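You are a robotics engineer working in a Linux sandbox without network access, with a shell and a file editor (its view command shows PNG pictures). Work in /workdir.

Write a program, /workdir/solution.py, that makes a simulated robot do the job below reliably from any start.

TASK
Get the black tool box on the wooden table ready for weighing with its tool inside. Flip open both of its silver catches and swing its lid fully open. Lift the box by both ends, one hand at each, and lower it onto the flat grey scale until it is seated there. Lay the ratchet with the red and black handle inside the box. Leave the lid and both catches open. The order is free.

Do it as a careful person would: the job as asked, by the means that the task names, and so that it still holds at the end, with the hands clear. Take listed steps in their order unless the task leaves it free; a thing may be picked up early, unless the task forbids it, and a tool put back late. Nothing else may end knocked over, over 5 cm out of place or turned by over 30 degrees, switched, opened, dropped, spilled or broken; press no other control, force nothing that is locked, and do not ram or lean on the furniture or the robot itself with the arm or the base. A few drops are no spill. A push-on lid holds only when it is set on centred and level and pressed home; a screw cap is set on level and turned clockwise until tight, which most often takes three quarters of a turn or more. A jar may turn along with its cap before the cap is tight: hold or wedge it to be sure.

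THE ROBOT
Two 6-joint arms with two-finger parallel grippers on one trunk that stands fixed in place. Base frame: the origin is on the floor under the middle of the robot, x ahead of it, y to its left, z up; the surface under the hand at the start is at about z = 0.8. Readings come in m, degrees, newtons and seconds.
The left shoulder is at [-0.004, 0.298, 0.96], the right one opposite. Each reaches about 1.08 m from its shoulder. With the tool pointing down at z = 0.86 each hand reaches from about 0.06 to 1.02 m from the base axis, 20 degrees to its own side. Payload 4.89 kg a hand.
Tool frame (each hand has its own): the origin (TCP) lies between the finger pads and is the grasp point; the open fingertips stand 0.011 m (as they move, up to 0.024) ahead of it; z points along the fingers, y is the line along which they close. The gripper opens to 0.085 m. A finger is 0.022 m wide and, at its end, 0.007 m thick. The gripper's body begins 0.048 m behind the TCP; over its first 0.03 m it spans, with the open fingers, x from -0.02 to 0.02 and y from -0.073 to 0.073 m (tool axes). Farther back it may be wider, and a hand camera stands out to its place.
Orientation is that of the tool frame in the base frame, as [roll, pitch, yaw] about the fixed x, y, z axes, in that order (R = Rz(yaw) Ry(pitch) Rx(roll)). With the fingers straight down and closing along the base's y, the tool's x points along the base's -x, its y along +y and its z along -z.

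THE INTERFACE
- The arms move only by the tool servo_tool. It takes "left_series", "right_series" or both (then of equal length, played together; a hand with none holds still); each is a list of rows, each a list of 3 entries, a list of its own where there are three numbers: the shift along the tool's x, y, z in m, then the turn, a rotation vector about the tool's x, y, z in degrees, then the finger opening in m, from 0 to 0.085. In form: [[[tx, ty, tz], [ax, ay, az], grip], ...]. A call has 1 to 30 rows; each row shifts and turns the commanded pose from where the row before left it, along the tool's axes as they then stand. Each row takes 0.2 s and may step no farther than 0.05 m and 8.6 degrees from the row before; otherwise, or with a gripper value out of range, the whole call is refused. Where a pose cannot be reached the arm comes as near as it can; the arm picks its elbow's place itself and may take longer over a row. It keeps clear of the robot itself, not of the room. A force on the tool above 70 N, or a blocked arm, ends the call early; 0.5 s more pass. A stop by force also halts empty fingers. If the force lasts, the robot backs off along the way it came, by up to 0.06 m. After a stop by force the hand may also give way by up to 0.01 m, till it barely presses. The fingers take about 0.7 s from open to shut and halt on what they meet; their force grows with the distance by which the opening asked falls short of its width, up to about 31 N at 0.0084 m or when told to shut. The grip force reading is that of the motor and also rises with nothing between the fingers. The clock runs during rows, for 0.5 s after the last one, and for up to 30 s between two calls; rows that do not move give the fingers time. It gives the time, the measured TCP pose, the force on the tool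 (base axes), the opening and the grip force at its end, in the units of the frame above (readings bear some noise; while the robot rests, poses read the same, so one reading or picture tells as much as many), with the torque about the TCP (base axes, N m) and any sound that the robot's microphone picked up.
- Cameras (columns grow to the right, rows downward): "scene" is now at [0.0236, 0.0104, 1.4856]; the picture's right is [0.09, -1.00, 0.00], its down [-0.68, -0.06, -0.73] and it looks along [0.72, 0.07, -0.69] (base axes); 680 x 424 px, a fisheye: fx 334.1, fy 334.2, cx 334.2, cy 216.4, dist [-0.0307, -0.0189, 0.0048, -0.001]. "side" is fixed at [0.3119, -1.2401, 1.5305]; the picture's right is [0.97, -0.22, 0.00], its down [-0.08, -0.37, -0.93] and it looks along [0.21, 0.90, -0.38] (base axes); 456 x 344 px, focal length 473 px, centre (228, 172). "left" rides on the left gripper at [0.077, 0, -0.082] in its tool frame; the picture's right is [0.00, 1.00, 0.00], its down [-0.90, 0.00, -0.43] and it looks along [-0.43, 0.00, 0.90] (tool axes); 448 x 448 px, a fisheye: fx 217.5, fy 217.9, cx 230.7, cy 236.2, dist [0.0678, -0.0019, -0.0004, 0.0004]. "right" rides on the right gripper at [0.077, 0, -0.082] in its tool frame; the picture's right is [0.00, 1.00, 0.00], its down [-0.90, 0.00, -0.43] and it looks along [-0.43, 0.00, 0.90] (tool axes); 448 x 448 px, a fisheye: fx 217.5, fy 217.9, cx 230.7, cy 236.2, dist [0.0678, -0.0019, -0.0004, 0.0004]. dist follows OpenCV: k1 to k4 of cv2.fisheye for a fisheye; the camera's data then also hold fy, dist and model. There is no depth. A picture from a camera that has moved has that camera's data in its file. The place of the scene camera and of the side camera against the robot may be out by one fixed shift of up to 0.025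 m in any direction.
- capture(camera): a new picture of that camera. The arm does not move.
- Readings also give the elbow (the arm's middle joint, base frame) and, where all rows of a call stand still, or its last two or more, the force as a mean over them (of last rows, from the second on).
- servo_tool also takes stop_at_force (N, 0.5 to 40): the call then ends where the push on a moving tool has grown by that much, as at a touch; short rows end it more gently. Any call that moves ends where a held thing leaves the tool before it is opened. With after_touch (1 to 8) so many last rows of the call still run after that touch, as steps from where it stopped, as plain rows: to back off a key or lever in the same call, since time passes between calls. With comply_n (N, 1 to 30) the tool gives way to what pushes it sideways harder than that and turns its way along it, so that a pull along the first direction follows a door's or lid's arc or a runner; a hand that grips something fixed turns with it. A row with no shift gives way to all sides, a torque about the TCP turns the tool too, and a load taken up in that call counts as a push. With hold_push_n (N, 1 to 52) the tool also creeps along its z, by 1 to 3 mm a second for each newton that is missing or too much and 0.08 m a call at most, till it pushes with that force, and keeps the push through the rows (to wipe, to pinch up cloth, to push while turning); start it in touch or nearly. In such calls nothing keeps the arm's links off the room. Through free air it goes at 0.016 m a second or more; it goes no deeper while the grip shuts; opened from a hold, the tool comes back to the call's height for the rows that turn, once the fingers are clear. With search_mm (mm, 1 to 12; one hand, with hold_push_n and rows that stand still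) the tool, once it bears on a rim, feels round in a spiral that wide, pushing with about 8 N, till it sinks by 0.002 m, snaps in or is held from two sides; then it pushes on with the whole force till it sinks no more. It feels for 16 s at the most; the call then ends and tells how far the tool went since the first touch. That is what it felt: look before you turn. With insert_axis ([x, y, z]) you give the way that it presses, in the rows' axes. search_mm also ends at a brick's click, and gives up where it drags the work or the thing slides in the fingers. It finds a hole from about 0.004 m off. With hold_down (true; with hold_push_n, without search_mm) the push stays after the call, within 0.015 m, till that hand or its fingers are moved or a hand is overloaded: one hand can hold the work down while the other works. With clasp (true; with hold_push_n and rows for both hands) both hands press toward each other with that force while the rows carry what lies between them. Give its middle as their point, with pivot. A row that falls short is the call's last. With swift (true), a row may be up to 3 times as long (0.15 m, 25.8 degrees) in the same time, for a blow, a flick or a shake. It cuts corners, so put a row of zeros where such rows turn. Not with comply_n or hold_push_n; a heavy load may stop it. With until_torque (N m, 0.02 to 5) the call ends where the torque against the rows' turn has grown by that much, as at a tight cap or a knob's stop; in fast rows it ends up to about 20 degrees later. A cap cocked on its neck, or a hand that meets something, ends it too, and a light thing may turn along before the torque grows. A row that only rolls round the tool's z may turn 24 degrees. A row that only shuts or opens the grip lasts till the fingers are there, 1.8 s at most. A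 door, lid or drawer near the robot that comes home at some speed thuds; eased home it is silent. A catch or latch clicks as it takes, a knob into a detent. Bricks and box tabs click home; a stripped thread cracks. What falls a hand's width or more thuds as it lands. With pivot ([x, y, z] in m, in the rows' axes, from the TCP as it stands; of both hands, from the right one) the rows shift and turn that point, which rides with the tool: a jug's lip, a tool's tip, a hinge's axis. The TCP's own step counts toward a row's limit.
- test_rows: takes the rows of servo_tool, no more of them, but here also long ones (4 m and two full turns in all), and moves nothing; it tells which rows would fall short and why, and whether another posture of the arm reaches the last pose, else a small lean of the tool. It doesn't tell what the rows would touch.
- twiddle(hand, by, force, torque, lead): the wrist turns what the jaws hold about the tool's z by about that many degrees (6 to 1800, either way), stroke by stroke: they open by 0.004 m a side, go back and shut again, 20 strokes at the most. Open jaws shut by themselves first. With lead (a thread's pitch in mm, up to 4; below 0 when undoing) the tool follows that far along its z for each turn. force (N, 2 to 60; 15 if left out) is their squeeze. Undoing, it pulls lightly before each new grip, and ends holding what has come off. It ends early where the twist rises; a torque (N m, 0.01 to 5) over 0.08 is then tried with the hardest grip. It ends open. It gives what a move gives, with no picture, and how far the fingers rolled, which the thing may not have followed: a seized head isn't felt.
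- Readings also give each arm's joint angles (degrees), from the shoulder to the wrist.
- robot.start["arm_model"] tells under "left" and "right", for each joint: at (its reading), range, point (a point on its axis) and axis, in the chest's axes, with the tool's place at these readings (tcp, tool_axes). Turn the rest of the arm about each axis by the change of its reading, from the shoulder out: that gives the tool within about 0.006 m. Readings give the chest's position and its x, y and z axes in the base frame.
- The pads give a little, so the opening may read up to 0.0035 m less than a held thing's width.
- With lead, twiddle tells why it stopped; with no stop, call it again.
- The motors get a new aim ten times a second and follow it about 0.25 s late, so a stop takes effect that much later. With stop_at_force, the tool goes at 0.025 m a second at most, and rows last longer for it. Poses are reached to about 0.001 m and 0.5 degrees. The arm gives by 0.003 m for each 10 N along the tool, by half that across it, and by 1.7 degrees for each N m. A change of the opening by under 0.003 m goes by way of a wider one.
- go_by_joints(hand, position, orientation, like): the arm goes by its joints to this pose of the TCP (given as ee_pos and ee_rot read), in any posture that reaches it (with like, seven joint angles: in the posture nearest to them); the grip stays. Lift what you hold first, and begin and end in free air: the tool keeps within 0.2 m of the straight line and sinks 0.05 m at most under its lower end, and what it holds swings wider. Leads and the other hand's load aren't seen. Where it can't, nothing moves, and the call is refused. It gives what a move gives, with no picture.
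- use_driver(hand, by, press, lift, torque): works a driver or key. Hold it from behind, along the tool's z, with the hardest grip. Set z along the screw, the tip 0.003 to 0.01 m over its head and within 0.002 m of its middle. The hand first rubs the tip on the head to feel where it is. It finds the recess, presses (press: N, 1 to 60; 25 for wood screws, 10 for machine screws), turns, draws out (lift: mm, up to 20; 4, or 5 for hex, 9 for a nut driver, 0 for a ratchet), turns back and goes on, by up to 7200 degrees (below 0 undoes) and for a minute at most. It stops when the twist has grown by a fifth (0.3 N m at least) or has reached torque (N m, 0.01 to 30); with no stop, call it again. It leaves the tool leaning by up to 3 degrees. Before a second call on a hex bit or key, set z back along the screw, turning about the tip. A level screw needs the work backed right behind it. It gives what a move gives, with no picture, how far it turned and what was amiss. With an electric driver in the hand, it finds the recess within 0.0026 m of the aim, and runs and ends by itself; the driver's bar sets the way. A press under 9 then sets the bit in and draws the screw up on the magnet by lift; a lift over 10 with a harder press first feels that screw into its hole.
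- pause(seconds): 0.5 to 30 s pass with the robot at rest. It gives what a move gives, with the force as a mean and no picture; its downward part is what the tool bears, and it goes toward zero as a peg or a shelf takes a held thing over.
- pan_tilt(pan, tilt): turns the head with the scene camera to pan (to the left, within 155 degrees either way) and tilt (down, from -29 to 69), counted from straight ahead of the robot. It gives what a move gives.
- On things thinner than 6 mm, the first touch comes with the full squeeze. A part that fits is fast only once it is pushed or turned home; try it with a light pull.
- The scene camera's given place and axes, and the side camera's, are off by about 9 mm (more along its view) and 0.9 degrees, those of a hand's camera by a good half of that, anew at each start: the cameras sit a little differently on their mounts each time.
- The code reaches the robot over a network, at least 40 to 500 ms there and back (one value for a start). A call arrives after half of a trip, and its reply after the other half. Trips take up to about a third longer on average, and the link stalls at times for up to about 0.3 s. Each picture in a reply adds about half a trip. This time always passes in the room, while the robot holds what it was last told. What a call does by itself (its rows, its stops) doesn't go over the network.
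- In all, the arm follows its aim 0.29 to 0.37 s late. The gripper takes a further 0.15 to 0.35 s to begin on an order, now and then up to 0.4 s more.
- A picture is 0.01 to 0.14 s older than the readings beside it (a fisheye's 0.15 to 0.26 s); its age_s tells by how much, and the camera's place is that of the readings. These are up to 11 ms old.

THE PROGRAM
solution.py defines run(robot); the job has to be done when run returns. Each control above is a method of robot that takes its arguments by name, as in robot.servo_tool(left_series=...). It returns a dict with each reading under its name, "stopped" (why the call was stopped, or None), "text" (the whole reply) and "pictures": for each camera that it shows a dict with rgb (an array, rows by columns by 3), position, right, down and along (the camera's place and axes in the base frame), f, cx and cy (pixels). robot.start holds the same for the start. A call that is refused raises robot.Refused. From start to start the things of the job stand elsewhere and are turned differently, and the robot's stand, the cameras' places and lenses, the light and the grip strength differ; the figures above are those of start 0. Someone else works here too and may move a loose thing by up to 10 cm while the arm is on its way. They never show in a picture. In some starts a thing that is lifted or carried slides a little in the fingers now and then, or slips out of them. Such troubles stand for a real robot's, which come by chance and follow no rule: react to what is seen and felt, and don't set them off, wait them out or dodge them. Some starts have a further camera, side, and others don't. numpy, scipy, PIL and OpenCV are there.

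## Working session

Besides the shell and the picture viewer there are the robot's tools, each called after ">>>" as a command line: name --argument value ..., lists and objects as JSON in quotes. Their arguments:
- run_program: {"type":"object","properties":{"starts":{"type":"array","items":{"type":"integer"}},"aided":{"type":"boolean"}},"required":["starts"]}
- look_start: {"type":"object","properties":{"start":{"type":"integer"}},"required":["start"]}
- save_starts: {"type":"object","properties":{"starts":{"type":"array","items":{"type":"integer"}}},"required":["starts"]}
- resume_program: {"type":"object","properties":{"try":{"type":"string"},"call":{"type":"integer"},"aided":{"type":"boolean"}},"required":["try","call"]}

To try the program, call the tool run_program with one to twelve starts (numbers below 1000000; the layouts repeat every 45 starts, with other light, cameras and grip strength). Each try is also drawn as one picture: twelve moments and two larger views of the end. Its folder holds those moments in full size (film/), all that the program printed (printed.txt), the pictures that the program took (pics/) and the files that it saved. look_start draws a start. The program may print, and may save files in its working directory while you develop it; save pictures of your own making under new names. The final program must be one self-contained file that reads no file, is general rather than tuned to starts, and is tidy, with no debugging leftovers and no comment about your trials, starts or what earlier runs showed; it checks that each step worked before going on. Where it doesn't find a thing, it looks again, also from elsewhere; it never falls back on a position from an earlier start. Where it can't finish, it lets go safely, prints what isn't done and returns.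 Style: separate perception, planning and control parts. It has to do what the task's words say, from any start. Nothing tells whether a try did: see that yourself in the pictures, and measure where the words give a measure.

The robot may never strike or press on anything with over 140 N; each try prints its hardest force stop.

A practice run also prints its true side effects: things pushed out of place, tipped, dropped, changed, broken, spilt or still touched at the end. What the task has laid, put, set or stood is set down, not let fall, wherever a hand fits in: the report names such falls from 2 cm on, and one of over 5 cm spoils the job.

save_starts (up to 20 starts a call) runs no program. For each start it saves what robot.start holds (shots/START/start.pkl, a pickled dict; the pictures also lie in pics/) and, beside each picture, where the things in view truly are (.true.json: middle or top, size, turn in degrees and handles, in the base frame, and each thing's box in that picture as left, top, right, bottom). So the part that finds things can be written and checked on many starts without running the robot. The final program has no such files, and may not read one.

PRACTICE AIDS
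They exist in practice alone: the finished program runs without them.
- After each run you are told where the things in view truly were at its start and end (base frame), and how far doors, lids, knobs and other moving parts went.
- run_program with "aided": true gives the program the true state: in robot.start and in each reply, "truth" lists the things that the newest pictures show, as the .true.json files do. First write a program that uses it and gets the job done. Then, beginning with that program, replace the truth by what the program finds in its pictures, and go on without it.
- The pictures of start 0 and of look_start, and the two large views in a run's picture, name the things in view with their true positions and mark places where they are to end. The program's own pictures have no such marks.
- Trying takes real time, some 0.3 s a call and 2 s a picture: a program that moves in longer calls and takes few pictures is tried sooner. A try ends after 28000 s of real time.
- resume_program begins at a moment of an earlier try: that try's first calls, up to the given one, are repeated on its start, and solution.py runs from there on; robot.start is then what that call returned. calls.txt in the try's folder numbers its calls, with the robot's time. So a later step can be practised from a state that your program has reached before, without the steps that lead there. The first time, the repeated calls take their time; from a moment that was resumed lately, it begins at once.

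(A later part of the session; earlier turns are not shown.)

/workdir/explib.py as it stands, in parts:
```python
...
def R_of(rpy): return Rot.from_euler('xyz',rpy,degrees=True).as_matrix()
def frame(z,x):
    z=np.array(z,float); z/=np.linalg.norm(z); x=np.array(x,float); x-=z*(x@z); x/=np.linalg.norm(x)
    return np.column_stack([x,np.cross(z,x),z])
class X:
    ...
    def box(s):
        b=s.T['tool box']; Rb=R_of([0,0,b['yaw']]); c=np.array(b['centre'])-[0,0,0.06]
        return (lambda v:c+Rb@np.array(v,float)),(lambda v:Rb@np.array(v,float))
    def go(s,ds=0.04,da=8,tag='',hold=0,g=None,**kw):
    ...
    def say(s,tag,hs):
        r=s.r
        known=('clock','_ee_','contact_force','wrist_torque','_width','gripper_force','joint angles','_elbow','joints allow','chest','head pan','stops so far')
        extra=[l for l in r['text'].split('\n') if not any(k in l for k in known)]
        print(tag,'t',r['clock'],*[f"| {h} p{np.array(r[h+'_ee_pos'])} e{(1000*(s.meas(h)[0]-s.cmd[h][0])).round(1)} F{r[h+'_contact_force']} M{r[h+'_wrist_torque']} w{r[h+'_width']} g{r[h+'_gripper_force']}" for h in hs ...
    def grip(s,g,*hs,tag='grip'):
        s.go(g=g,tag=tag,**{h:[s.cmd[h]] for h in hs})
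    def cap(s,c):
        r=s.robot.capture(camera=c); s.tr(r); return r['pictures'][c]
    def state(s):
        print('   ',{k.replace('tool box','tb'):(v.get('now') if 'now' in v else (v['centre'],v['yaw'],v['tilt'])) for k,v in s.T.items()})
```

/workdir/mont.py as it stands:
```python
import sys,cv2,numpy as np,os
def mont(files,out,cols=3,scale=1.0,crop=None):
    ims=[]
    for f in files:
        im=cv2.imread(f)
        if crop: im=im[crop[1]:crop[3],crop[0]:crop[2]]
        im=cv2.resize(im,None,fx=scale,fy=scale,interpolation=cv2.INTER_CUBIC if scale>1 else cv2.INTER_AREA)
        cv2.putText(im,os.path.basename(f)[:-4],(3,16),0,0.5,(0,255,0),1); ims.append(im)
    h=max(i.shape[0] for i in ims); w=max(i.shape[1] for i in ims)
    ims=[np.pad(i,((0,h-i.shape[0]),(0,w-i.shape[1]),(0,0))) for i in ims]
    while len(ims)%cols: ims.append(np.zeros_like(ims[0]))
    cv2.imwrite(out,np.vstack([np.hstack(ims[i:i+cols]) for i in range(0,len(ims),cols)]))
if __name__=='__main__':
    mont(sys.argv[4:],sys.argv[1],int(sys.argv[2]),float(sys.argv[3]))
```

```bash
cd /workdir; head -52 runs/005_start31/printed.txt | sed -e "s/'right_mean force[^']*'//" -e "s/'parts scale': ([^)]*)//" -e "s/'ratchet': ([^)]*)//" -e "s/'parts scale tare button'//" -e 's/ M\[[^]]*\]//' -e 's/F\[[^]]*\]//' -e "s/left_mean force//" | cut -c1-170; tail -12 runs/005_start31/calls.txt; ls runs/005_start31/pics/*.png
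```

```text
park t 2.4 | right p[ 0.3975 -0.349   1.1988] e[-2.5  1.  -1.2]  w0.0851 g0.1 []
above t 4.8 | left p[0.5441 0.2653 1.0395] e[-0.9 -1.7 -0.5]  w0.0001 g16.4 []
down t 6.8 | left p[0.5452 0.2667 0.9559] e[ 0.2 -0.3 -0.1]  w0.0001 g15.9 [': [0.38, 0.01, -0.08]', ]
c 0.115 0.132 t 9.2 | left p[0.5457 0.2866 0.9565] e[ 0.7 -0.4  0.5]  w0.0001 g16.8 [': [-0.11, 0.21, 0.2]', ]
    {'left tb catch': 0.0, 'right tb catch': 0.0, 'tb lid': -0.0, 'tb': ([0.676, 0.172, 0.86], 0.0, 0), , , : -0.0}
c 0.13 0.13 t 11.4 | left p[0.5453 0.302  0.9541] e[0.3 0.  0.1]  w0.0001 g16.3 [': [-0.1, 0.0, -0.07]', ]
    {'left tb catch': 13.8, 'right tb catch': 0.0, 'tb lid': -0.0, 'tb': ([0.676, 0.172, 0.86], 0.0, 0), , , : -0.0}
c 0.145 0.122 t 13.7 | left p[0.5451 0.3172 0.9455] e[ 0.1  0.2 -0.5]  w0.0001 g16.0 [': [0.33, 0.08, -0.11]', ]
    {'left tb catch': 32.9, 'right tb catch': 0.0, 'tb lid': -0.0, 'tb': ([0.676, 0.172, 0.86], 0.0, 0), , , : -0.0}
c 0.158 0.11 t 15.9 | left p[0.5458 0.3304 0.9335] e[ 0.8  0.4 -0.5]  w0.0001 g16.1 [': [-0.18, 0.04, 0.14]', ]
    {'left tb catch': 53.5, 'right tb catch': 0.0, 'tb lid': -0.0, 'tb': ([0.676, 0.172, 0.86], 0.0, 0), , , : -0.0}
c 0.165 0.098 t 17.9 | left p[0.5454 0.3373 0.9221] e[0.4 0.3 0.1]  w0.0001 g16.3 [': [0.29, 0.1, 0.06]', ]
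    {'left tb catch': 69.1, 'right tb catch': 0.0, 'tb lid': -0.0, 'tb': ([0.676, 0.172, 0.86], 0.0, 0), , , : -0.0}
c 0.167 0.09 t 19.7 | left p[0.5455 0.3389 0.913 ] e[ 0.5 -0.1 -1. ]  w0.0001 g16.6 [': [-0.1, 0.03, 0.23]', ]
    {'left tb catch': 79.6, 'right tb catch': 0.0, 'tb lid': -0.0, 'tb': ([0.676, 0.172, 0.86], 0.0, 0), , , : -0.0}
c 0.167 0.086 t 21.3 | left p[0.5454 0.339  0.9124] e[0.4 0.  2.4]  w0.0001 g16.3 [': [1.16, 0.16, 6.55]', ]
    {'left tb catch': 80.0, 'right tb catch': 0.0, 'tb lid': -0.0, 'tb': ([0.676, 0.172, 0.86], 0.0, 0), , , : -0.0}
up t 22.9 | left p[0.5443 0.3424 1.0382] e[-0.7  0.4 -1.8]  w0.0001 g16.5 []
    {'left tb catch': 80.0, 'right tb catch': 0.0, 'tb lid': -0.0, 'tb': ([0.676, 0.172, 0.86], 1.0, 0), , , : -0.0}
above t 26.3 | left p[0.5456 0.0786 1.0382] e[ 0.6  1.6 -1.8]  w0.0001 g16.4 []
down t 29.1 | left p[0.5457 0.0769 0.9548] e[ 0.7 -0.1 -1.2]  w0.0001 g16.1 [': [0.12, -0.14, -0.02]', ]
c 0.115 0.132 t 31.6 | left p[0.5448 0.0576 0.9552] e[-0.2  0.6 -0.8]  w0.0001 g16.9 [': [-0.16, -0.24, 0.26]', ]
    {'left tb catch': 80.0, 'right tb catch': 0.0, 'tb lid': -0.0, 'tb': ([0.676, 0.172, 0.86], 1.0, 0), , , : -0.0}
c 0.13 0.13 t 33.8 | left p[0.5449 0.0411 0.9536] e[-0.1 -0.9 -0.4]  w0.0001 g16.2 [': [0.17, 0.0, -0.09]', ]
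    {'left tb catch': 80.0, 'right tb catch': 12.6, 'tb lid': -0.0, 'tb': ([0.676, 0.172, 0.86], 1.0, 0), , , : -0.0}
c 0.145 0.122 t 36.0 | left p[0.5454 0.0263 0.9461] e[ 0.4 -0.7  0.1]  w0.0001 g17.0 [': [-0.12, 0.05, -0.06]', ]
    {'left tb catch': 80.0, 'right tb catch': 31.0, 'tb lid': -0.0, 'tb': ([0.676, 0.172, 0.86], 1.0, 0), , , : -0.0}
c 0.158 0.11 t 38.2 | left p[0.5455 0.0136 0.9338] e[ 0.5 -0.4 -0.2]  w0.0001 g16.6 [': [-0.03, 0.39, 0.15]', ]
    {'left tb catch': 80.0, 'right tb catch': 51.8, 'tb lid': -0.0, 'tb': ([0.676, 0.172, 0.86], 1.0, 0), , , : -0.0}
c 0.165 0.098 t 40.2 | left p[0.5459 0.006  0.921 ] e[ 0.9 -1.  -1. ]  w0.0001 g16.1 [': [0.09, 0.01, 0.16]', ]
    {'left tb catch': 80.0, 'right tb catch': 69.9, 'tb lid': -0.0, 'tb': ([0.676, 0.172, 0.86], 1.0, 0), , , : -0.0}
c 0.167 0.09 t 42.0 | left p[0.5465 0.0039 0.9137] e[ 1.5 -1.1 -0.3]  w0.0001 g16.1 [': [-0.35, 0.3, 0.2]', ]
    {'left tb catch': 80.0, 'right tb catch': 78.7, 'tb lid': -0.0, 'tb': ([0.676, 0.172, 0.86], 1.0, 0), , , : -0.0}
c 0.167 0.086 t 43.6 | left p[0.5464 0.0039 0.9122] e[ 1.4 -1.1  2.2]  w0.0001 g15.5 [': [-0.3, 0.34, 3.22]', ]
    {'left tb catch': 80.0, 'right tb catch': 80.0, 'tb lid': -0.0, 'tb': ([0.676, 0.172, 0.86], 1.0, 0), , , : -0.0}
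up t 45.2 | left p[0.5466 0.002  1.0389] e[ 1.6  0.  -1.1]  w0.0001 g15.8 []
    {'left tb catch': 80.0, 'right tb catch': 80.0, 'tb lid': -0.0, 'tb': ([0.676, 0.172, 0.86], 1.0, 0), , , : -0.0}
pre t 48.7 | left p[0.5019 0.1719 1.0058] e[-0.2 -0.1 -0.7]  w0.0349 g0.1 []
in t 50.5 | left p[0.5425 0.1713 0.9478] e[-0.9 -0.7  0.2]  w0.0349 g0.1 []
grip t 52.4 | left p[0.5433 0.1713 0.9485] e[-0.1 -0.7  0.9]  w0.0096 g20.7 [': [0.58, -0.23, 1.73]', ]
lid 15 t 54.4 | left p[0.5549 0.1713 1.0059] e[-1.8 -0.7 -0.7]  w0.0096 g20.8 [': [-1.15, 2.31, -2.95]', ]
    {'left tb catch': 80.0, 'right tb catch': 80.0, 'tb lid': 14.3, 'tb': ([0.676, 0.172, 0.86], 1.0, 0), , , : -0.0}
lid 30 t 56.4 | left p[0.5839 0.1714 1.0612] e[-0.9 -0.6  1. ]  w0.0096 g21.0 [': [-3.51, 3.05, -0.56]', ]
    {'left tb catch': 80.0, 'right tb catch': 80.0, 'tb lid': 29.9, 'tb': ([0.676, 0.172, 0.86], 1.0, 0), , , : -0.0}
lid 45 t 58.4 | left p[0.6258 0.1716 1.1059] e[ 0.  -0.4  1.1]  w0.0096 g21.2 [': [-2.14, 3.26, -0.16]', ]
    {'left tb catch': 80.0, 'right tb catch': 80.0, 'tb lid': 45.1, 'tb': ([0.676, 0.172, 0.86], 1.0, 0), , , : -0.0}
lid 60 t 60.4 | left p[0.6776 0.1721 1.1379] e[0.7 0.1 0.5]  w0.0096 g20.6 [': [-0.79, 3.42, -1.29]', ]
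    {'left tb catch': 80.0, 'right tb catch': 80.0, 'tb lid': 60.2, 'tb': ([0.676, 0.172, 0.86], 1.0, 0), , , : -0.0}
lid 75 t 62.4 | left p[0.736  0.1724 1.1562] e[1.3 0.4 0.5]  w0.0096 g20.6 [': [0.34, 3.26, -0.26]', ]
    {'left tb catch': 80.0, 'right tb catch': 80.0, 'tb lid': 75.4, 'tb': ([0.676, 0.172, 0.86], 1.0, 0), , , : -0.0}
lid 90 t 64.4 | left p[0.7964 0.1729 1.1585] e[ 1.1  0.9 -0. ]  w0.0096 g20.8 [': [0.94, 2.49, -0.19]', ]
    {'left tb catch': 80.0, 'right tb catch': 80.0, 'tb lid': 90.4, 'tb': ([0.676, 0.172, 0.86], 1.0, 0), , , : -0.0}
35 66.4 s servo_tool
36 68.4 s servo_tool
37 69.8 s servo_tool
38 70.0 s capture
39 70.3 s capture
40 74.8 s servo_tool
41 74.9 s capture
42 79.1 s servo_tool
43 79.3 s capture
44 83.3 s servo_tool
45 85.1 s servo_tool
46 87.3 s servo_tool
runs/005_start31/pics/000_left.png
runs/005_start31/pics/000_right.png
runs/005_start31/pics/000_scene.png
runs/005_start31/pics/000_side.png
runs/005_start31/pics/005_left.png
runs/005_start31/pics/016_scene.png
runs/005_start31/pics/030_scene.png
runs/005_start31/pics/034_left.png
runs/005_start31/pics/048_scene.png
runs/005_start31/pics/049_side.png
runs/005_start31/pics/051_left.png
runs/005_start31/pics/054_right.png
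```

```bash
cd /workdir; sed -i "s/(v\['centre'\],v\['yaw'\],v\['tilt'\])) for k,v in s.T.items()})/(v['centre'],v['yaw'],v['tilt'])) for k,v in s.T.items() if 'inside' not in k and 'ratchet' not in k})/" explib.py
sed -i "s/known=('clock',/known=('mean force','clock',/; s/F{r\[h+'_contact_force'\]}/F{r.get(h+'_mean force',r[h+'_contact_force'])}/" explib.py
cat > e1.py <<'E'
def run(robot):
    x=X(robot); x.g={'left':0,'right':0}
    c=np.array([0.677,0.172,0.8]); W=lambda v:c+v
    Rd=frame([0,0,-1],[-1,0,0])
    x.cmd={'left':(W([0.01,0.198,0.104]),Rd),'right':(W([0.01,-0.198,0.104]),Rd)}
    for z in (0.11,0.135):
        x.go(left=[(W([0.01,0.198,z]),Rd)],right=[(W([0.01,-0.198,z]),Rd)],ds=0.005,tag='lift',hold=5); x.state()
    x.cap('side'); x.state(); print(x.T)
    d=np.array([0.416,0.079,0])-W([0,0,0]); d[2]=0
    x.go(left=[(W([0.01,0.198,0.135])+d,Rd)],right=[(W([0.01,-0.198,0.135])+d,Rd)],ds=0.015,tag='carry',hold=5); x.cap('side'); x.state()
    for z in (0.125,0.12,0.117,0.114,0.111):
        x.go(left=[(W([0.01,0.198,z])+d,Rd)],right=[(W([0.01,-0.198,z])+d,Rd)],ds=0.003,tag='lower',hold=5); x.state()
    x.grip(0.05,'left','right')
    x.go(left=[(W([0.01,0.198,0.25])+d,Rd)],right=[(W([0.01,-0.198,0.25])+d,Rd)],ds=0.02,tag='away'); x.cap('scene'); x.cap('side'); x.state()
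    x.go(left=[(W([0.01,0.3,0.3])+d,Rd)],right=[(W([0.01,-0.4,0.3])+d,Rd)],tag='away'); robot.pan_tilt(pan=5,tilt=60); x.cap('scene')
E
cat explib.py e1.py > solution.py
```

```text
(no output)
```

>>> resume_program --try "runs/005_start31" --call 46 --aided true

```text
start 31: the program ran to its end; ended at 120 s after 17 calls; force stops 0; side effects: none; picture: runs/006_start31/film.png
truly, at the start (base frame, m): left tool box catch middle [0.564, 0.299, 0.918], turned to 0.0 degrees (shut 0.0, open 80.0); right tool box catch middle [0.566, 0.043, 0.918], turned to 0.0 degrees (shut 0.0, open 80.0); tool box lid middle [0.672, 0.172, 0.952], turned to -0.0 degrees (shut 0.0, open 105.0); tool box middle [0.676, 0.172, 0.86], turned 0.0 degrees; parts scale middle [0.416, 0.079, 0.809], turned 173.0 degrees; ratchet middle [0.409, -0.338, 0.816], turned -133.0 degrees
truly, at the end (base frame, m): left tool box catch middle [0.308, 0.227, 0.906], turned to 80.0 degrees (shut 0.0, open 80.0); right tool box catch middle [0.31, -0.07, 0.906], turned to 80.0 degrees (shut 0.0, open 80.0); tool box lid middle [0.579, 0.081, 1.033], turned to 105.0 degrees (shut 0.0, open 105.0); tool box middle [0.42, 0.08, 0.878], turned 0.0 degrees; parts scale middle [0.416, 0.079, 0.809], turned 174.0 degrees; ratchet middle [0.409, -0.338, 0.816], turned -133.0 degrees; inside of the tool box top [0.42, 0.08, 0.822], turned 0.0 degrees
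truly, parts that move: left tool box catch turns from 0 (shut) to 80 (open) degrees: 0 at the start, 0 to 80 on the way, 80 at the end; right tool box catch turns from 0 (shut) to 80 (open) degrees: 0 at the start, 0 to 80 on the way, 80 at the end; tool box lid turns from 0 (shut) to 105 (open) degrees: -0 at the start, -0 to 105 on the way, 105 at the end; parts scale tare button slides from 0 (shut) to 2 (open) mm: -0 at the start, -0 to 2 on the way, 2 at the end
778 0.9232] e[1.1 0.8 3.2] F[-1.13, 2.65, -0.29] M[0.09, -0.18, 0.26] w0.004 g18.7 | right p[ 0.4245 -0.1182  0.9249] e[-1.5  0.8  4.9] F[-4.81, -1.35, 8.0] M[0.07, -0.02, 0.26] w0.0041 g18.0 []
    {'left tb catch': 80.0, 'right tb catch': 80.0, 'tb lid': 105.0, 'tb': ([0.419, 0.08, 0.882], 1.0, 4), 'parts scale': ([0.417, 0.079, 0.813], 174.0, 3), 'parts scale tare button': 0.002}
lower t 105.7 | left p[0.4267 0.2771 0.9198] e[0.7 0.1 2.8] F[-0.57, 2.98, -2.36] M[0.04, -0.17, 0.29] w0.004 g18.2 | right p[ 0.4249 -0.1186  0.9225] e[-1.1  0.4  5.5] F[-5.06, -1.74, 10.04] M[-0.05, 0.0, 0.28] w0.0041 g17.7 []
    {'left tb catch': 80.0, 'right tb catch': 80.0, 'tb lid': 105.0, 'tb': ([0.42, 0.079, 0.879], 1.0, 1), 'parts scale': ([0.417, 0.079, 0.81], 174.0, 1), 'parts scale tare button': 0.002}
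lower t 107.9 | left p[0.4268 0.2777 0.9186] e[0.8 0.7 4.6] F[-2.28, 3.13, 3.42] M[0.08, -0.1, 0.29] w0.004 g18.0 | right p[ 0.425  -0.1183  0.9207] e[-1.   0.7  6.7] F[-6.97, -2.3, 13.95] M[-0.08, 0.16, 0.27] w0.0041 g18.5 []
    {'left tb catch': 80.0, 'right tb catch': 80.0, 'tb lid': 105.0, 'tb': ([0.42, 0.08, 0.878], 1.0, 0), 'parts scale': ([0.416, 0.079, 0.809], 174.0, 0), 'parts scale tare button': 0.002}
lower t 110.1 | left p[0.4272 0.2776 0.9185] e[1.2 0.6 7.5] F[-2.23, 3.88, 10.15] M[0.07, 0.01, 0.28] w0.004 g18.2 | right p[ 0.4257 -0.1185  0.9194] e[-0.3  0.5  8.4] F[-4.37, -2.72, 16.35] M[-0.09, 0.07, 0.2] w0.0041 g18.0 []
    {'left tb catch': 80.0, 'right tb catch': 80.0, 'tb lid': 105.0, 'tb': ([0.42, 0.08, 0.878], 0.0, 0), 'parts scale': ([0.416, 0.079, 0.809], 174.0, 0), 'parts scale tare button': 0.002}
grip t 113.2 | left p[0.4269 0.2773 0.9201] e[0.9 0.3 9.1] F[-0.39, -0.31, -1.63] M[-0.01, -0.02, -0.02] w0.0498 g0.1 | right p[ 0.4255 -0.1184  0.9204] e[-0.5  0.6  9.4] F[0.48, -0.09, -0.9] M[-0.02, -0.02, -0.04] w0.0497 g0.1 []
away t 115.4 | left p[0.4262 0.277  1.0509] e[0.2 0.  0.9] F[0.1, 0.5, 0.5] M[0.03, 0.02, -0.02] w0.0498 g0.0 | right p[ 0.4264 -0.1199  1.0502] e[ 0.4 -0.9  0.2] F[-0.1, -0.5, -0.7] M[-0.02, 0.0, -0.01] w0.0497 g0.0 []
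    {'left tb catch': 80.0, 'right tb catch': 80.0, 'tb lid': 105.0, 'tb': ([0.42, 0.08, 0.878], 0.0, 0), 'parts scale': ([0.416, 0.079, 0.809], 174.0, 0), 'parts scale tare button': 0.002}
away t 117.9 | left p[0.4269 0.3803 1.0991] e[ 0.9  1.3 -0.9] F[0.0, 0.4, 0.1] M[0.02, 0.02, 0.04] w0.0498 g0.0 | right p[ 0.4267 -0.3209  1.0997] e[ 0.7  0.1 -0.3] F[0.0, 0.4, 0.1] M[-0.02, 0.01, 0.01] w0.0497 g0.1 []
```

```bash
cd /workdir; head -9 runs/006_start31/printed.txt | cut -c1-330 | grep -v "^{'left"; head -6 runs/006_start31/printed.txt | grep -o "'inside of[^}]*}"; P=runs/005_start31/pics; Q=runs/006_start31/pics; ls $Q/*.png; python3 mont.py pics/a.png 3 1.0 $P/034_left.png $P/048_scene.png $P/051_left.png $(ls $Q/*side.png | tail -3)  $(ls $Q/*scene.png | tail -2) $P/054_right.png
```

```text
lift t 89.5 | left p[0.6891 0.3698 0.906 ] e[ 2.1 -0.2 -4. ] F[0.25, -0.56, -9.59] M[-0.01, 0.07, 0.04] w0.004 g18.4 | right p[ 0.6869 -0.0264  0.9063] e[-0.1 -0.4 -3.7] F[0.97, 0.47, -7.7] M[0.02, 0.09, 0.03] w0.0041 g18.4 []
    {'left tb catch': 80.0, 'right tb catch': 80.0, 'tb lid': 105.0, 'tb': ([0.676, 0.172, 0.87], 0.0, 6), 'parts scale': ([0.416, 0.079, 0.809], 173.0, 0), 'parts scale tare button': -0.0}
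lift t 92.5 | left p[0.6882 0.3707 0.9307] e[ 1.2  0.7 -4.3] F[1.34, 0.01, -11.61] M[0.17, 0.06, 0.27] w0.004 g18.6 | right p[ 0.6878 -0.0252  0.9327] e[ 0.8  0.8 -2.3] F[0.19, 0.63, -2.51] M[0.07, 0.14, 0.28] w0.0041 g18.7 []
    {'left tb catch': 80.0, 'right tb catch': 80.0, 'tb lid': 105.0, 'tb': ([0.674, 0.173, 0.894], 1.0, 20), 'parts scale': ([0.416, 0.079, 0.809], 173.0, 0), 'parts scale tare button': -0.0}
    {'left tb catch': 80.0, 'right tb catch': 80.0, 'tb lid': 105.0, 'tb': ([0.674, 0.173, 0.894], 1.0, 20), 'parts scale': ([0.416, 0.079, 0.809], 173.0, 0), 'parts scale tare button': -0.0}
carry t 98.4 | left p[0.4291 0.277  0.9366] e[3.1 0.  1.6] F[3.64, 3.59, -5.32] M[0.3, -0.3, 0.24] w0.004 g17.7 | right p[ 0.427  -0.1189  0.9349] e[ 1.   0.1 -0.1] F[0.6, -3.39, -4.95] M[0.35, -0.29, 0.23] w0.0041 g18.4 []
    {'left tb catch': 80.0, 'right tb catch': 80.0, 'tb lid': 105.0, 'tb': ([0.419, 0.08, 0.895], 1.0, 11), 'parts scale': ([0.416, 0.079, 0.809], 174.0, 0), 'parts scale tare button': -0.0}
lower t 101.2 | left p[0.4278 0.2775 0.9291] e[1.8 0.5 4.1] F[-0.73, 1.5, 2.13] M[0.26, -0.25, 0.32] w0.004 g17.9 | right p[ 0.4259 -0.1186  0.9287] e[-0.1  0.4  3.7] F[-3.88, -2.17, 4.08] M[0.24, -0.13, 0.31] w0.0041 g18.4 ['heard: click']
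runs/006_start31/pics/064_side.png
runs/006_start31/pics/067_side.png
runs/006_start31/pics/077_scene.png
runs/006_start31/pics/078_side.png
runs/006_start31/pics/081_scene.png
```

View /workdir/pics/a.png

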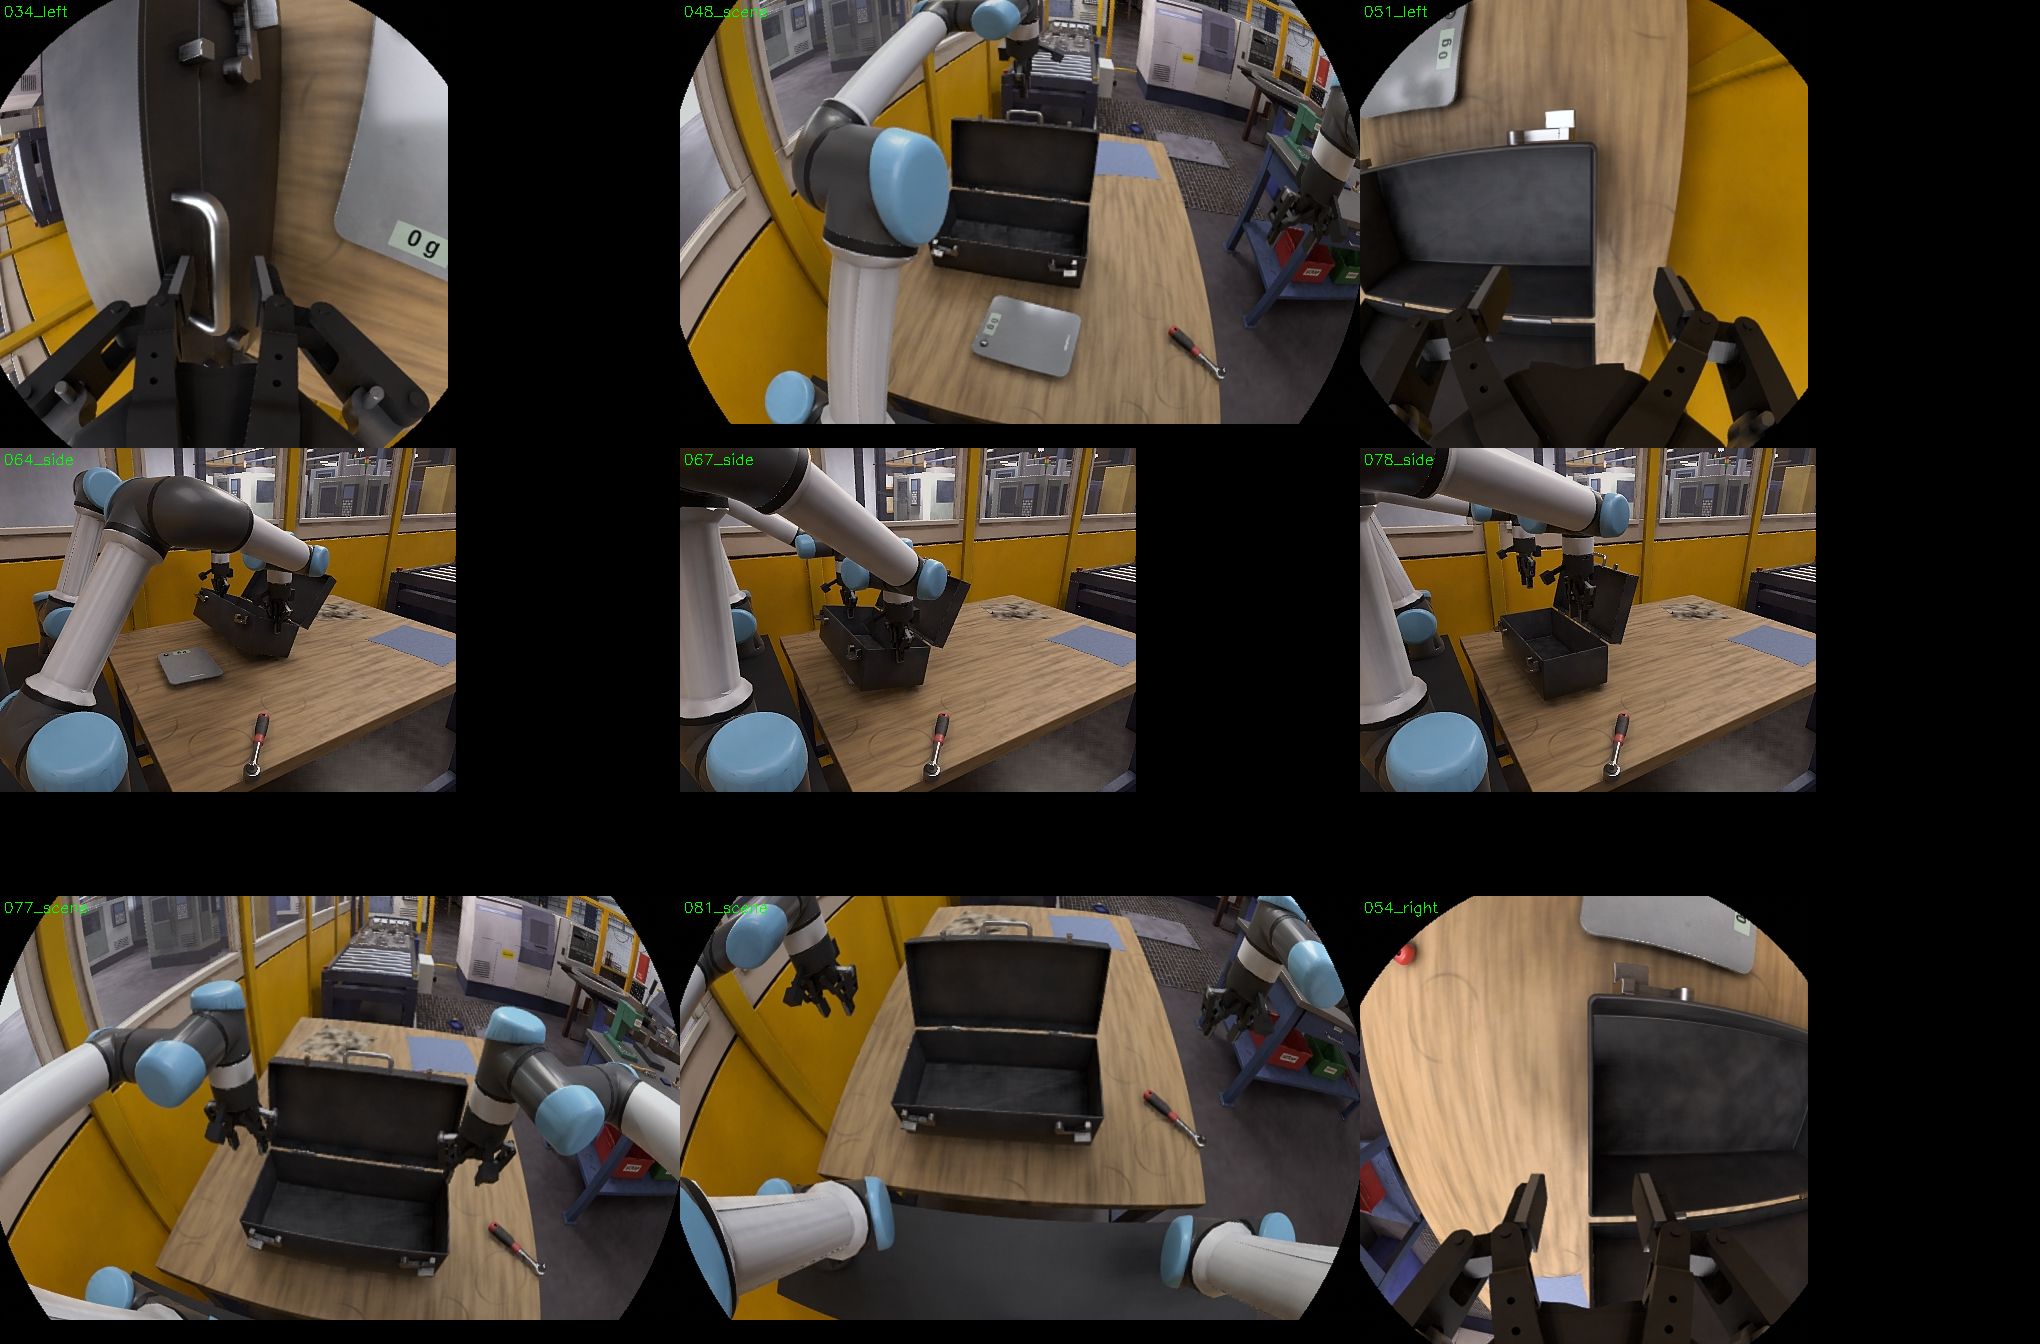

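```bash
cd /workdir; cat > e1.py <<'E'
def run(robot):
    x=X(robot); W,D=x.box()
    b=x.T['tool box']; c=np.array(b['centre'])-[0,0,0.06]; yaw=b['yaw']
    def hand(sg,gap,dx=0,dy=0,dz=0,dyaw=0,al=30,be=25,back=0):
        al=np.radians(al); be=np.radians(be)
        t=np.array([np.sin(al),0,-np.cos(al)]); n=np.array([0,sg,0.])
        R=frame(t*np.cos(be)-n*np.sin(be),n)
        p=np.array([-0.003,sg*(0.2+gap),0.085])-R@np.array([-0.011,0,0.011+back])
        Rb=R_of([0,0,yaw+dyaw])
        return c+[dx,dy,dz]+Rb@p,Rb@R
    def both(tag,ds=0.01,da=2,hold=4,**k):
        kw=k.pop('kw',{})
        x.go(left=[hand(1,**k)],right=[hand(-1,**k)],ds=ds,da=da,hold=hold,tag=tag,**kw)
    both('pre',gap=0.02,dz=0.15,ds=0.04,da=8,hold=0)
    both('in',gap=0.01,ds=0.03); x.cap('left')
    for g in (0,-0.003,-0.006):
        both(f'gap {g}',gap=g,ds=0.002)
    g=-0.006
    both('slide',gap=g,dx=-0.05); x.state()
    both('slide',gap=g,dx=-0.05,dy=-0.05); x.state()
    both('turn',gap=g,dx=-0.05,dy=-0.05,dyaw=20); x.state()
    both('lift',gap=g,dx=-0.05,dy=-0.05,dyaw=20,dz=0.02,ds=0.004); x.cap('side'); x.state()
    both('carry',gap=g,dx=-0.0,dy=-0.1,dyaw=-10,dz=0.02); x.state()
    both('wait',gap=g,dx=-0.0,dy=-0.1,dyaw=-10,dz=0.02,hold=25); x.state()
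    both('down',gap=g,dx=-0.0,dy=-0.1,dyaw=-10,dz=0.0,ds=0.004); x.state()
    both('off',gap=0.02,dx=-0.0,dy=-0.1,dyaw=-10); x.cap('scene'); x.state()
    both('off',gap=0.02,dx=-0.0,dy=-0.1,dyaw=-10,dz=0.2,ds=0.04,hold=0)
    r=x.T['ratchet']; Rr=R_of([0,0,r['yaw']]); pr=np.array(r['centre']); R=frame([0,0,-1],Rr[:,0])
    x.go(right=[(pr+[0,0,0.08],R)],g=0.06,tag='above'); x.cap('right'); r=x.T['ratchet']; print(r); Rr=R_of([0,0,r['yaw']]); pr=np.array(r['centre']); R=frame([0,0,-1],Rr[:,0])
    p=pr-Rr[:,0]*0.012; p[2]=0.827
    x.go(right=[(p,R)],ds=0.015,tag='down',hold=4); x.grip(0,'right'); x.cap('right')
    x.go(right=[(p+[0,0,0.015],R)],ds=0.005,tag='up',hold=8); x.cap('right'); print(x.T['ratchet'])
    x.go(right=[(p+[0,0,0.1],R)],ds=0.02,tag='up',hold=20); x.cap('right'); print(x.T['ratchet'])
    x.go(right=[(p+[0,0,0.02],R)],ds=0.02,tag='down',hold=2)
    x.go(right=[(p+[0,0,-0.01],R)],ds=0.003,tag='touch',stop_at_force=4)
    x.grip(0.05,'right'); x.go(right=[(p+[0,0,0.1],R)],tag='up')
E
cat explib.py e1.py > solution.py
```

```text
(no output)
```

>>> run_program --starts '[32]' --aided true

```text
start 32: the program crashed; ended at 18 s after 7 calls; force stops 0; side effects: tool box is still touched; tool box was dragged, not carried; picture: runs/007_start32/film.png
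truly, at the start (base frame, m): left tool box catch middle [0.801, 0.191, 0.918], turned to 0.0 degrees (shut 0.0, open 80.0); right tool box catch middle [0.721, -0.053, 0.918], turned to 0.0 degrees (shut 0.0, open 80.0); tool box lid middle [0.862, 0.036, 0.952], turned to -0.0 degrees (shut 0.0, open 105.0); tool box middle [0.866, 0.035, 0.86], turned -18.0 degrees; parts scale middle [0.519, 0.121, 0.809], turned 100.0 degrees; ratchet middle [0.419, -0.12, 0.816], turned -138.0 degrees
truly, at the end (base frame, m): left tool box catch middle [0.75, 0.192, 0.918], turned to 0.0 degrees (shut 0.0, open 80.0); right tool box catch middle [0.672, -0.053, 0.918], turned to 0.0 degrees (shut 0.0, open 80.0); tool box lid middle [0.813, 0.037, 0.952], turned to -0.0 degrees (shut 0.0, open 105.0); tool box middle [0.817, 0.036, 0.86], turned -18.0 degrees; parts scale middle [0.519, 0.121, 0.809], turned 100.0 degrees; ratchet middle [0.419, -0.12, 0.816], turned -138.0 degrees; parts scale tare button middle [0.594, 0.19, 0.819], slid to -0.0 (shut 0.0, open 0.002); oily rag middle [1.27, 0.27, 0.802], its own corners [[1.188, 0.43, 0.801], [1.109, 0.205, 0.801], [1.346, 0.106, 0.801], [1.433, 0.349, 0.803]], 97% lying open
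truly, parts that move: left tool box catch turns from 0 (shut) to 80 (open) degrees: 0 at the start, 0 to 0 on the way, 0 at the end; right tool box catch turns from 0 (shut) to 80 (open) degrees: 0 at the start, 0 to 0 on the way, 0 at the end; tool box lid turns from 0 (shut) to 105 (open) degrees: -0 at the start, -0 to -0 on the way, -0 at the end; parts scale tare button slides from 0 (shut) to 2 (open) mm: -0 at the start, -0 to -0 on the way, -0 at the end
pre t 3.9 | left p[0.9324 0.2605 1.0417] e[-0.7  0.6  2.1] F[0.4, 0.2, 0.1] M[0.03, 0.07, -0.02] w0.085 g0.0 | right p[ 0.7862 -0.1865  1.04  ] e[-1.9 -0.1  0.4] F[-0.5, -0.1, 0.8] M[0.03, 0.0, 0.0] w0.0853 g0.2 []
in t 6.8 | left p[0.9291 0.2511 0.8892] e[-0.9  0.7 -0.4] F[-0.13, 0.24, -0.13] M[-0.02, -0.01, 0.0] w0.085 g0.2 | right p[ 0.7914 -0.1781  0.8923] e[ 0.2 -1.2  2.7] F[0.21, -0.08, -0.13] M[0.0, -0.05, 0.0] w0.0853 g0.1 []
gap 0 t 10.3 | left p[0.9264 0.2409 0.8888] e[-0.5  0.  -0.8] F[0.07, 0.46, 0.0] M[0.05, -0.02, -0.05] w0.085 g0.1 | right p[ 0.7948 -0.1678  0.8893] e[ 0.5 -0.4 -0.3] F[-0.19, -0.23, -0.05] M[0.0, 0.03, 0.03] w0.0853 g0.0 []
gap -0.003 t 12.5 | left p[0.9262 0.2408 0.8889] e[ 0.2  2.8 -0.7] F[3.61, 6.11, -0.43] M[0.13, -0.05, -0.12] w0.085 g0.1 | right p[ 0.7948 -0.1677  0.8893] e[-0.4 -3.2 -0.3] F[-1.37, -5.36, 0.21] M[-0.04, 0.01, -0.02] w0.0853 g0.2 []
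gap -0.006 t 14.7 | left p[0.9262 0.2407 0.8889] e[ 1.1  5.5 -0.7] F[4.69, 13.22, -3.03] M[0.15, -0.17, -0.1] w0.085 g0.1 | right p[ 0.7949 -0.1676  0.8894] e[-1.3 -5.9 -0.2] F[-6.51, -13.94, 0.23] M[-0.07, 0.03, 0.01] w0.0855 g0.0 []
slide t 17.6 | left p[0.8754 0.2419 0.8891] e[ 0.3  6.7 -0.5] F[7.22, 14.21, -1.46] M[0.09, -0.1, 0.03] w0.0856 g0.1 | right p[ 0.7459 -0.1667  0.8888] e[-0.3 -5.  -0.8] F[-1.46, -13.64, 0.11] M[-0.19, 0.02, 0.05] w0.0855 g0.7 []
Traceback (most recent call last):
  File "solution.py", line 72, in run
    both('slide',gap=g,dx=-0.05); x.state()
                                  ~~~~~~~^^
  File "solution.py", line 53, in state
    print('   ',{k.replace('tool box','tb'):(v.get('now') if 'now' in v else (v['centre'],v['yaw'],v['tilt'])) for k,v in s.T.items() if 'inside' not in k and 'ratchet' not in k})
                                                                                          ~^^^^^^^
KeyError: 'yaw'
```

```bash
cd /workdir; sed -i "s/if 'inside' not in k and 'ratchet' not in k})/if 'inside' not in k and 'ratchet' not in k and ('now' in v or 'tilt' in v)})/" explib.py
python3 - <<'E'
s=open('e1.py').read()
s=s.replace("(0,-0.003,-0.006)","(-0.006,-0.012)").replace("g=-0.006\n","g=-0.012\n")
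a=s.index("    both('slide',gap=g,dx=-0.05); x"); b=s.index("    both('carry'")
s=s[:a]+"    both('lift',gap=g,dz=0.02,ds=0.004); x.state()\n    both('move',gap=g,dx=-0.05,dy=-0.05,dyaw=20,dz=0.02); x.cap('side'); x.state()\n"+s[b:]
open('e1.py','w').write(s)
E
cat explib.py e1.py > solution.py
```

```text
(no output)
```

>>> run_program --starts '[32]' --aided true

```text
start 32: the program ran to its end; ended at 68 s after 27 calls; force stops 0; side effects: none; picture: runs/008_start32/film.png
truly, at the start (base frame, m): left tool box catch middle [0.801, 0.191, 0.918], turned to 0.0 degrees (shut 0.0, open 80.0); right tool box catch middle [0.721, -0.053, 0.918], turned to 0.0 degrees (shut 0.0, open 80.0); tool box lid middle [0.862, 0.036, 0.952], turned to -0.0 degrees (shut 0.0, open 105.0); tool box middle [0.866, 0.035, 0.86], turned -18.0 degrees; parts scale middle [0.519, 0.121, 0.809], turned 100.0 degrees; ratchet middle [0.419, -0.12, 0.816], turned -138.0 degrees
truly, at the end (base frame, m): left tool box catch middle [0.829, 0.102, 0.918], turned to 0.1 degrees (shut 0.0, open 80.0); right tool box catch middle [0.709, -0.125, 0.918], turned to 0.1 degrees (shut 0.0, open 80.0); tool box lid middle [0.863, -0.061, 0.952], turned to -0.0 degrees (shut 0.0, open 105.0); tool box middle [0.867, -0.063, 0.86], turned -28.0 degrees; parts scale middle [0.519, 0.121, 0.809], turned 100.0 degrees; ratchet middle [0.419, -0.12, 0.816], turned -138.0 degrees; parts scale tare button middle [0.594, 0.19, 0.819], slid to -0.0 (shut 0.0, open 0.002); oily rag middle [1.27, 0.27, 0.802], its own corners [[1.188, 0.43, 0.801], [1.109, 0.205, 0.801], [1.346, 0.106, 0.801], [1.433, 0.349, 0.803]], 97% lying open
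truly, parts that move: left tool box catch turns from 0 (shut) to 80 (open) degrees: 0 at the start, 0 to 0.1 on the way, 0.1 at the end; right tool box catch turns from 0 (shut) to 80 (open) degrees: 0 at the start, 0 to 0.1 on the way, 0.1 at the end; tool box lid turns from 0 (shut) to 105 (open) degrees: -0 at the start, -0 to -0 on the way, -0 at the end; parts scale tare button slides from 0 (shut) to 2 (open) mm: -0 at the start, -0 to -0 on the way, -0 at the end
), 'parts scale': ([0.519, 0.121, 0.809], 100.0, 0), 'parts scale tare button': -0.0}
off t 38.0 | left p[0.9717 0.1459 0.8889] e[ 0.6  1.1 -0.7] F[-0.02, 0.3, 0.0] M[-0.03, -0.01, -0.02] w0.0852 g0.1 | right p[ 0.752  -0.2709  0.8901] e[ 1.1 -1.4  0.5] F[-0.4, -0.23, 0.03] M[0.0, 0.03, 0.02] w0.0852 g0.0 []
    {'left tb catch': 0.1, 'right tb catch': 0.1, 'tb lid': -0.0, 'tb': ([0.867, -0.063, 0.86], -28.0, 0), 'parts scale': ([0.519, 0.121, 0.809], 100.0, 0), 'parts scale tare button': -0.0}
off t 40.6 | left p[0.9689 0.1486 1.0895] e[-2.2  3.8 -0.1] F[0.2, 0.7, -0.9] M[-0.03, 0.0, 0.01] w0.0852 g0.1 | right p[ 0.7508 -0.2728  1.0923] e[-0.1 -3.3  2.7] F[0.2, 0.1, 0.1] M[-0.03, -0.01, 0.02] w0.0852 g0.0 []
above t 43.7 | right p[ 0.4161 -0.1194  0.8946] e[-2.9  0.6 -1.4] F[-0.3, 0.8, -0.9] M[-0.03, -0.03, 0.01] w0.0604 g0.0 []
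{'name': 'ratchet', 'centre': [0.419, -0.12, 0.816], 'size': [0.199, 0.034, 0.032], 'yaw': -138.0, 'tilt': 0, 'foot_top_z': [0.8, 0.832], 'handles': [[0.458, -0.085, 0.812]]}
down t 47.0 | right p[ 0.4274 -0.1116  0.8259] e[-0.5  0.4 -1.1] F[0.05, 0.13, -0.22] M[-0.02, 0.0, 0.0] w0.0604 g0.2 []
grip t 48.8 | right p[ 0.4274 -0.1116  0.826 ] e[-0.5  0.4 -1. ] F[0.3, -0.26, 0.04] M[-0.02, 0.03, -0.02] w0.0229 g20.6 []
up t 52.6 | right p[ 0.4282 -0.1118  0.8406] e[ 0.3  0.2 -1.4] F[0.08, 0.13, -2.39] M[0.08, -0.09, -0.03] w0.0229 g21.3 []
{'name': 'ratchet', 'centre': [0.419, -0.12, 0.831], 'size': [0.199, 0.034, 0.032], 'yaw': -138.0, 'tilt': 0, 'foot_top_z': [0.814, 0.848], 'handles': [[0.459, -0.084, 0.826]]}
up t 59.1 | right p[ 0.4278 -0.1113  0.9267] e[-0.1  0.7 -0.3] F[-0.09, 0.1, -2.26] M[0.08, -0.13, 0.03] w0.0229 g21.1 []
{'name': 'ratchet', 'centre': [0.419, -0.119, 0.917], 'size': [0.199, 0.034, 0.032], 'yaw': -138.0, 'tilt': 0, 'foot_top_z': [0.9, 0.933], 'handles': [[0.458, -0.084, 0.912]]}
down t 61.8 | right p[ 0.4278 -0.1123  0.8456] e[-0.1 -0.3 -1.4] F[0.15, 0.06, -2.67] M[0.07, -0.11, 0.0] w0.0229 g20.4 []
touch t 64.6 | right p[ 0.4274 -0.112   0.826 ] e[0. 0. 0.] F[-0.1, -0.5, -1.5] M[0.05, -0.08, 0.0] w0.0229 g20.8 ["stopped in row 10 (right hand): the force on the tool changed by as much as was asked; the commanded pose now lies on the row's line, as far along as the tool got"]
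grip t 66.5 | right p[ 0.4275 -0.112   0.8261] e[0.1 0.  0.1] F[-0.01, 0.06, -0.33] M[0.04, 0.01, 0.01] w0.0505 g0.1 []
up t 68.1 | right p[ 0.4278 -0.1116  0.9283] e[-0.1  0.4  1.3] F[0.4, -0.2, 0.7] M[0.0, 0.0, -0.02] w0.0505 g0.1 []
```

```bash
cd /workdir; head -15 runs/008_start32/printed.txt | sed -e "s/'parts scale'.*//" -e "s/{'left tb.*'tb lid'//" -e 's/p\[[^]]*\]//g' | cut -c1-250; P=runs/008_start32/pics; python3 mont.py pics/a.png 3 1.0 $(ls $P/*left.png | tail -1) $(ls $P/*side.png | tail -1) $(ls $P/*right.png | tail -3|head -1)
```

```text
pre t 3.9 | left  e[-0.3  1.   1.9] F[0.6, 0.5, 0.0] M[0.01, 0.08, -0.04] w0.085 g0.0 | right  e[-2.1  0.5  0.3] F[-0.4, 0.0, 0.8] M[0.02, 0.0, -0.01] w0.0853 g0.2 []
in t 6.8 | left  e[-0.5  1.1 -0.2] F[-0.13, 0.23, -0.14] M[-0.02, -0.01, 0.0] w0.085 g0.2 | right  e[ 0.2 -1.1  2.2] F[0.21, -0.08, -0.13] M[0.0, -0.05, 0.0] w0.0853 g0.1 []
gap -0.006 t 10.9 | left  e[ 1.   5.7 -1.5] F[7.11, 10.95, -0.86] M[0.19, -0.08, -0.11] w0.0858 g0.3 | right  e[-1.3 -5.6 -0.5] F[-6.42, -16.25, -0.92] M[-0.15, -0.02, 0.08] w0.086 g0.8 []
gap -0.012 t 13.4 | left  e[ 2.8 11.5 -1.4] F[8.7, 25.25, -4.12] M[0.26, -0.03, -0.1] w0.0858 g0.0 | right  e[ -2.8 -11.2  -0.4] F[-12.69, -30.26, 1.27] M[-0.24, -0.03, 0.12] w0.086 g0.1 []
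lift t 16.3 | left  e[ 2.2 12.5 -5.2] F[8.41, 27.16, -11.07] M[0.37, -0.1, -0.1] w0.0858 g0.1 | right  e[ -1.3 -10.8  -8.7] F[-8.37, -27.15, -11.15] M[-0.32, 0.06, 0.0] w0.086 g0.1 []
    : -0.0, 'tb': ([0.866, 0.036, 0.873], -18.0, 1), 
move t 20.7 | left  e[ 0.9 11.5 -5.5] F[-1.81, 28.28, -11.5] M[0.35, 0.07, -0.07] w0.0858 g0.0 | right  e[  1.2 -11.8  -4.7] F[1.58, -28.22, -11.07] M[-0.24, -0.01, -0.14] w0.086 g0.5 []
    : -0.0, 'tb': ([0.817, -0.015, 0.875], 2.0, 0), 
carry t 26.3 | left  e[ 4.  13.4 -5.6] F[13.11, 24.51, -10.71] M[0.24, -0.16, 0.05] w0.0858 g0.0 | right  e[-2.7 -9.1 -7.7] F[-12.89, -24.79, -11.35] M[-0.35, 0.16, 0.07] w0.086 g0.5 []
    : -0.0, 'tb': ([0.866, -0.062, 0.873], -28.0, 0), 
wait t 32.5 | left  e[ 4.  13.3 -5.5] F[12.88, 23.95, -10.87] M[0.29, -0.11, 0.05] w0.0858 g0.2 | right  e[-2.7 -9.1 -7.7] F[-12.72, -24.05, -11.49] M[-0.35, 0.17, 0.05] w0.086 g0.3 []
    : -0.0, 'tb': ([0.866, -0.062, 0.873], -28.0, 0), 
down t 35.5 | left  e[ 4.8 13.9  0.2] F[13.44, 26.25, -2.7] M[0.11, -0.13, 0.13] w0.0858 g0.1 | right  e[-2.6 -8.2  0.4] F[-13.45, -23.19, 1.59] M[-0.18, 0.26, 0.28] w0.086 g0.4 []
    : -0.0, 'tb': ([0.867, -0.062, 0.86], -28.0, 0), 
off t 38.0 | left  e[ 0.6  1.1 -0.7] F[-0.02, 0.3, 0.0] M[-0.03, -0.01, -0.02] w0.0852 g0.1 | right  e[ 1.1 -1.4  0.5] F[-0.4, -0.23, 0.03] M[0.0, 0.03, 0.02] w0.0852 g0.0 []
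```

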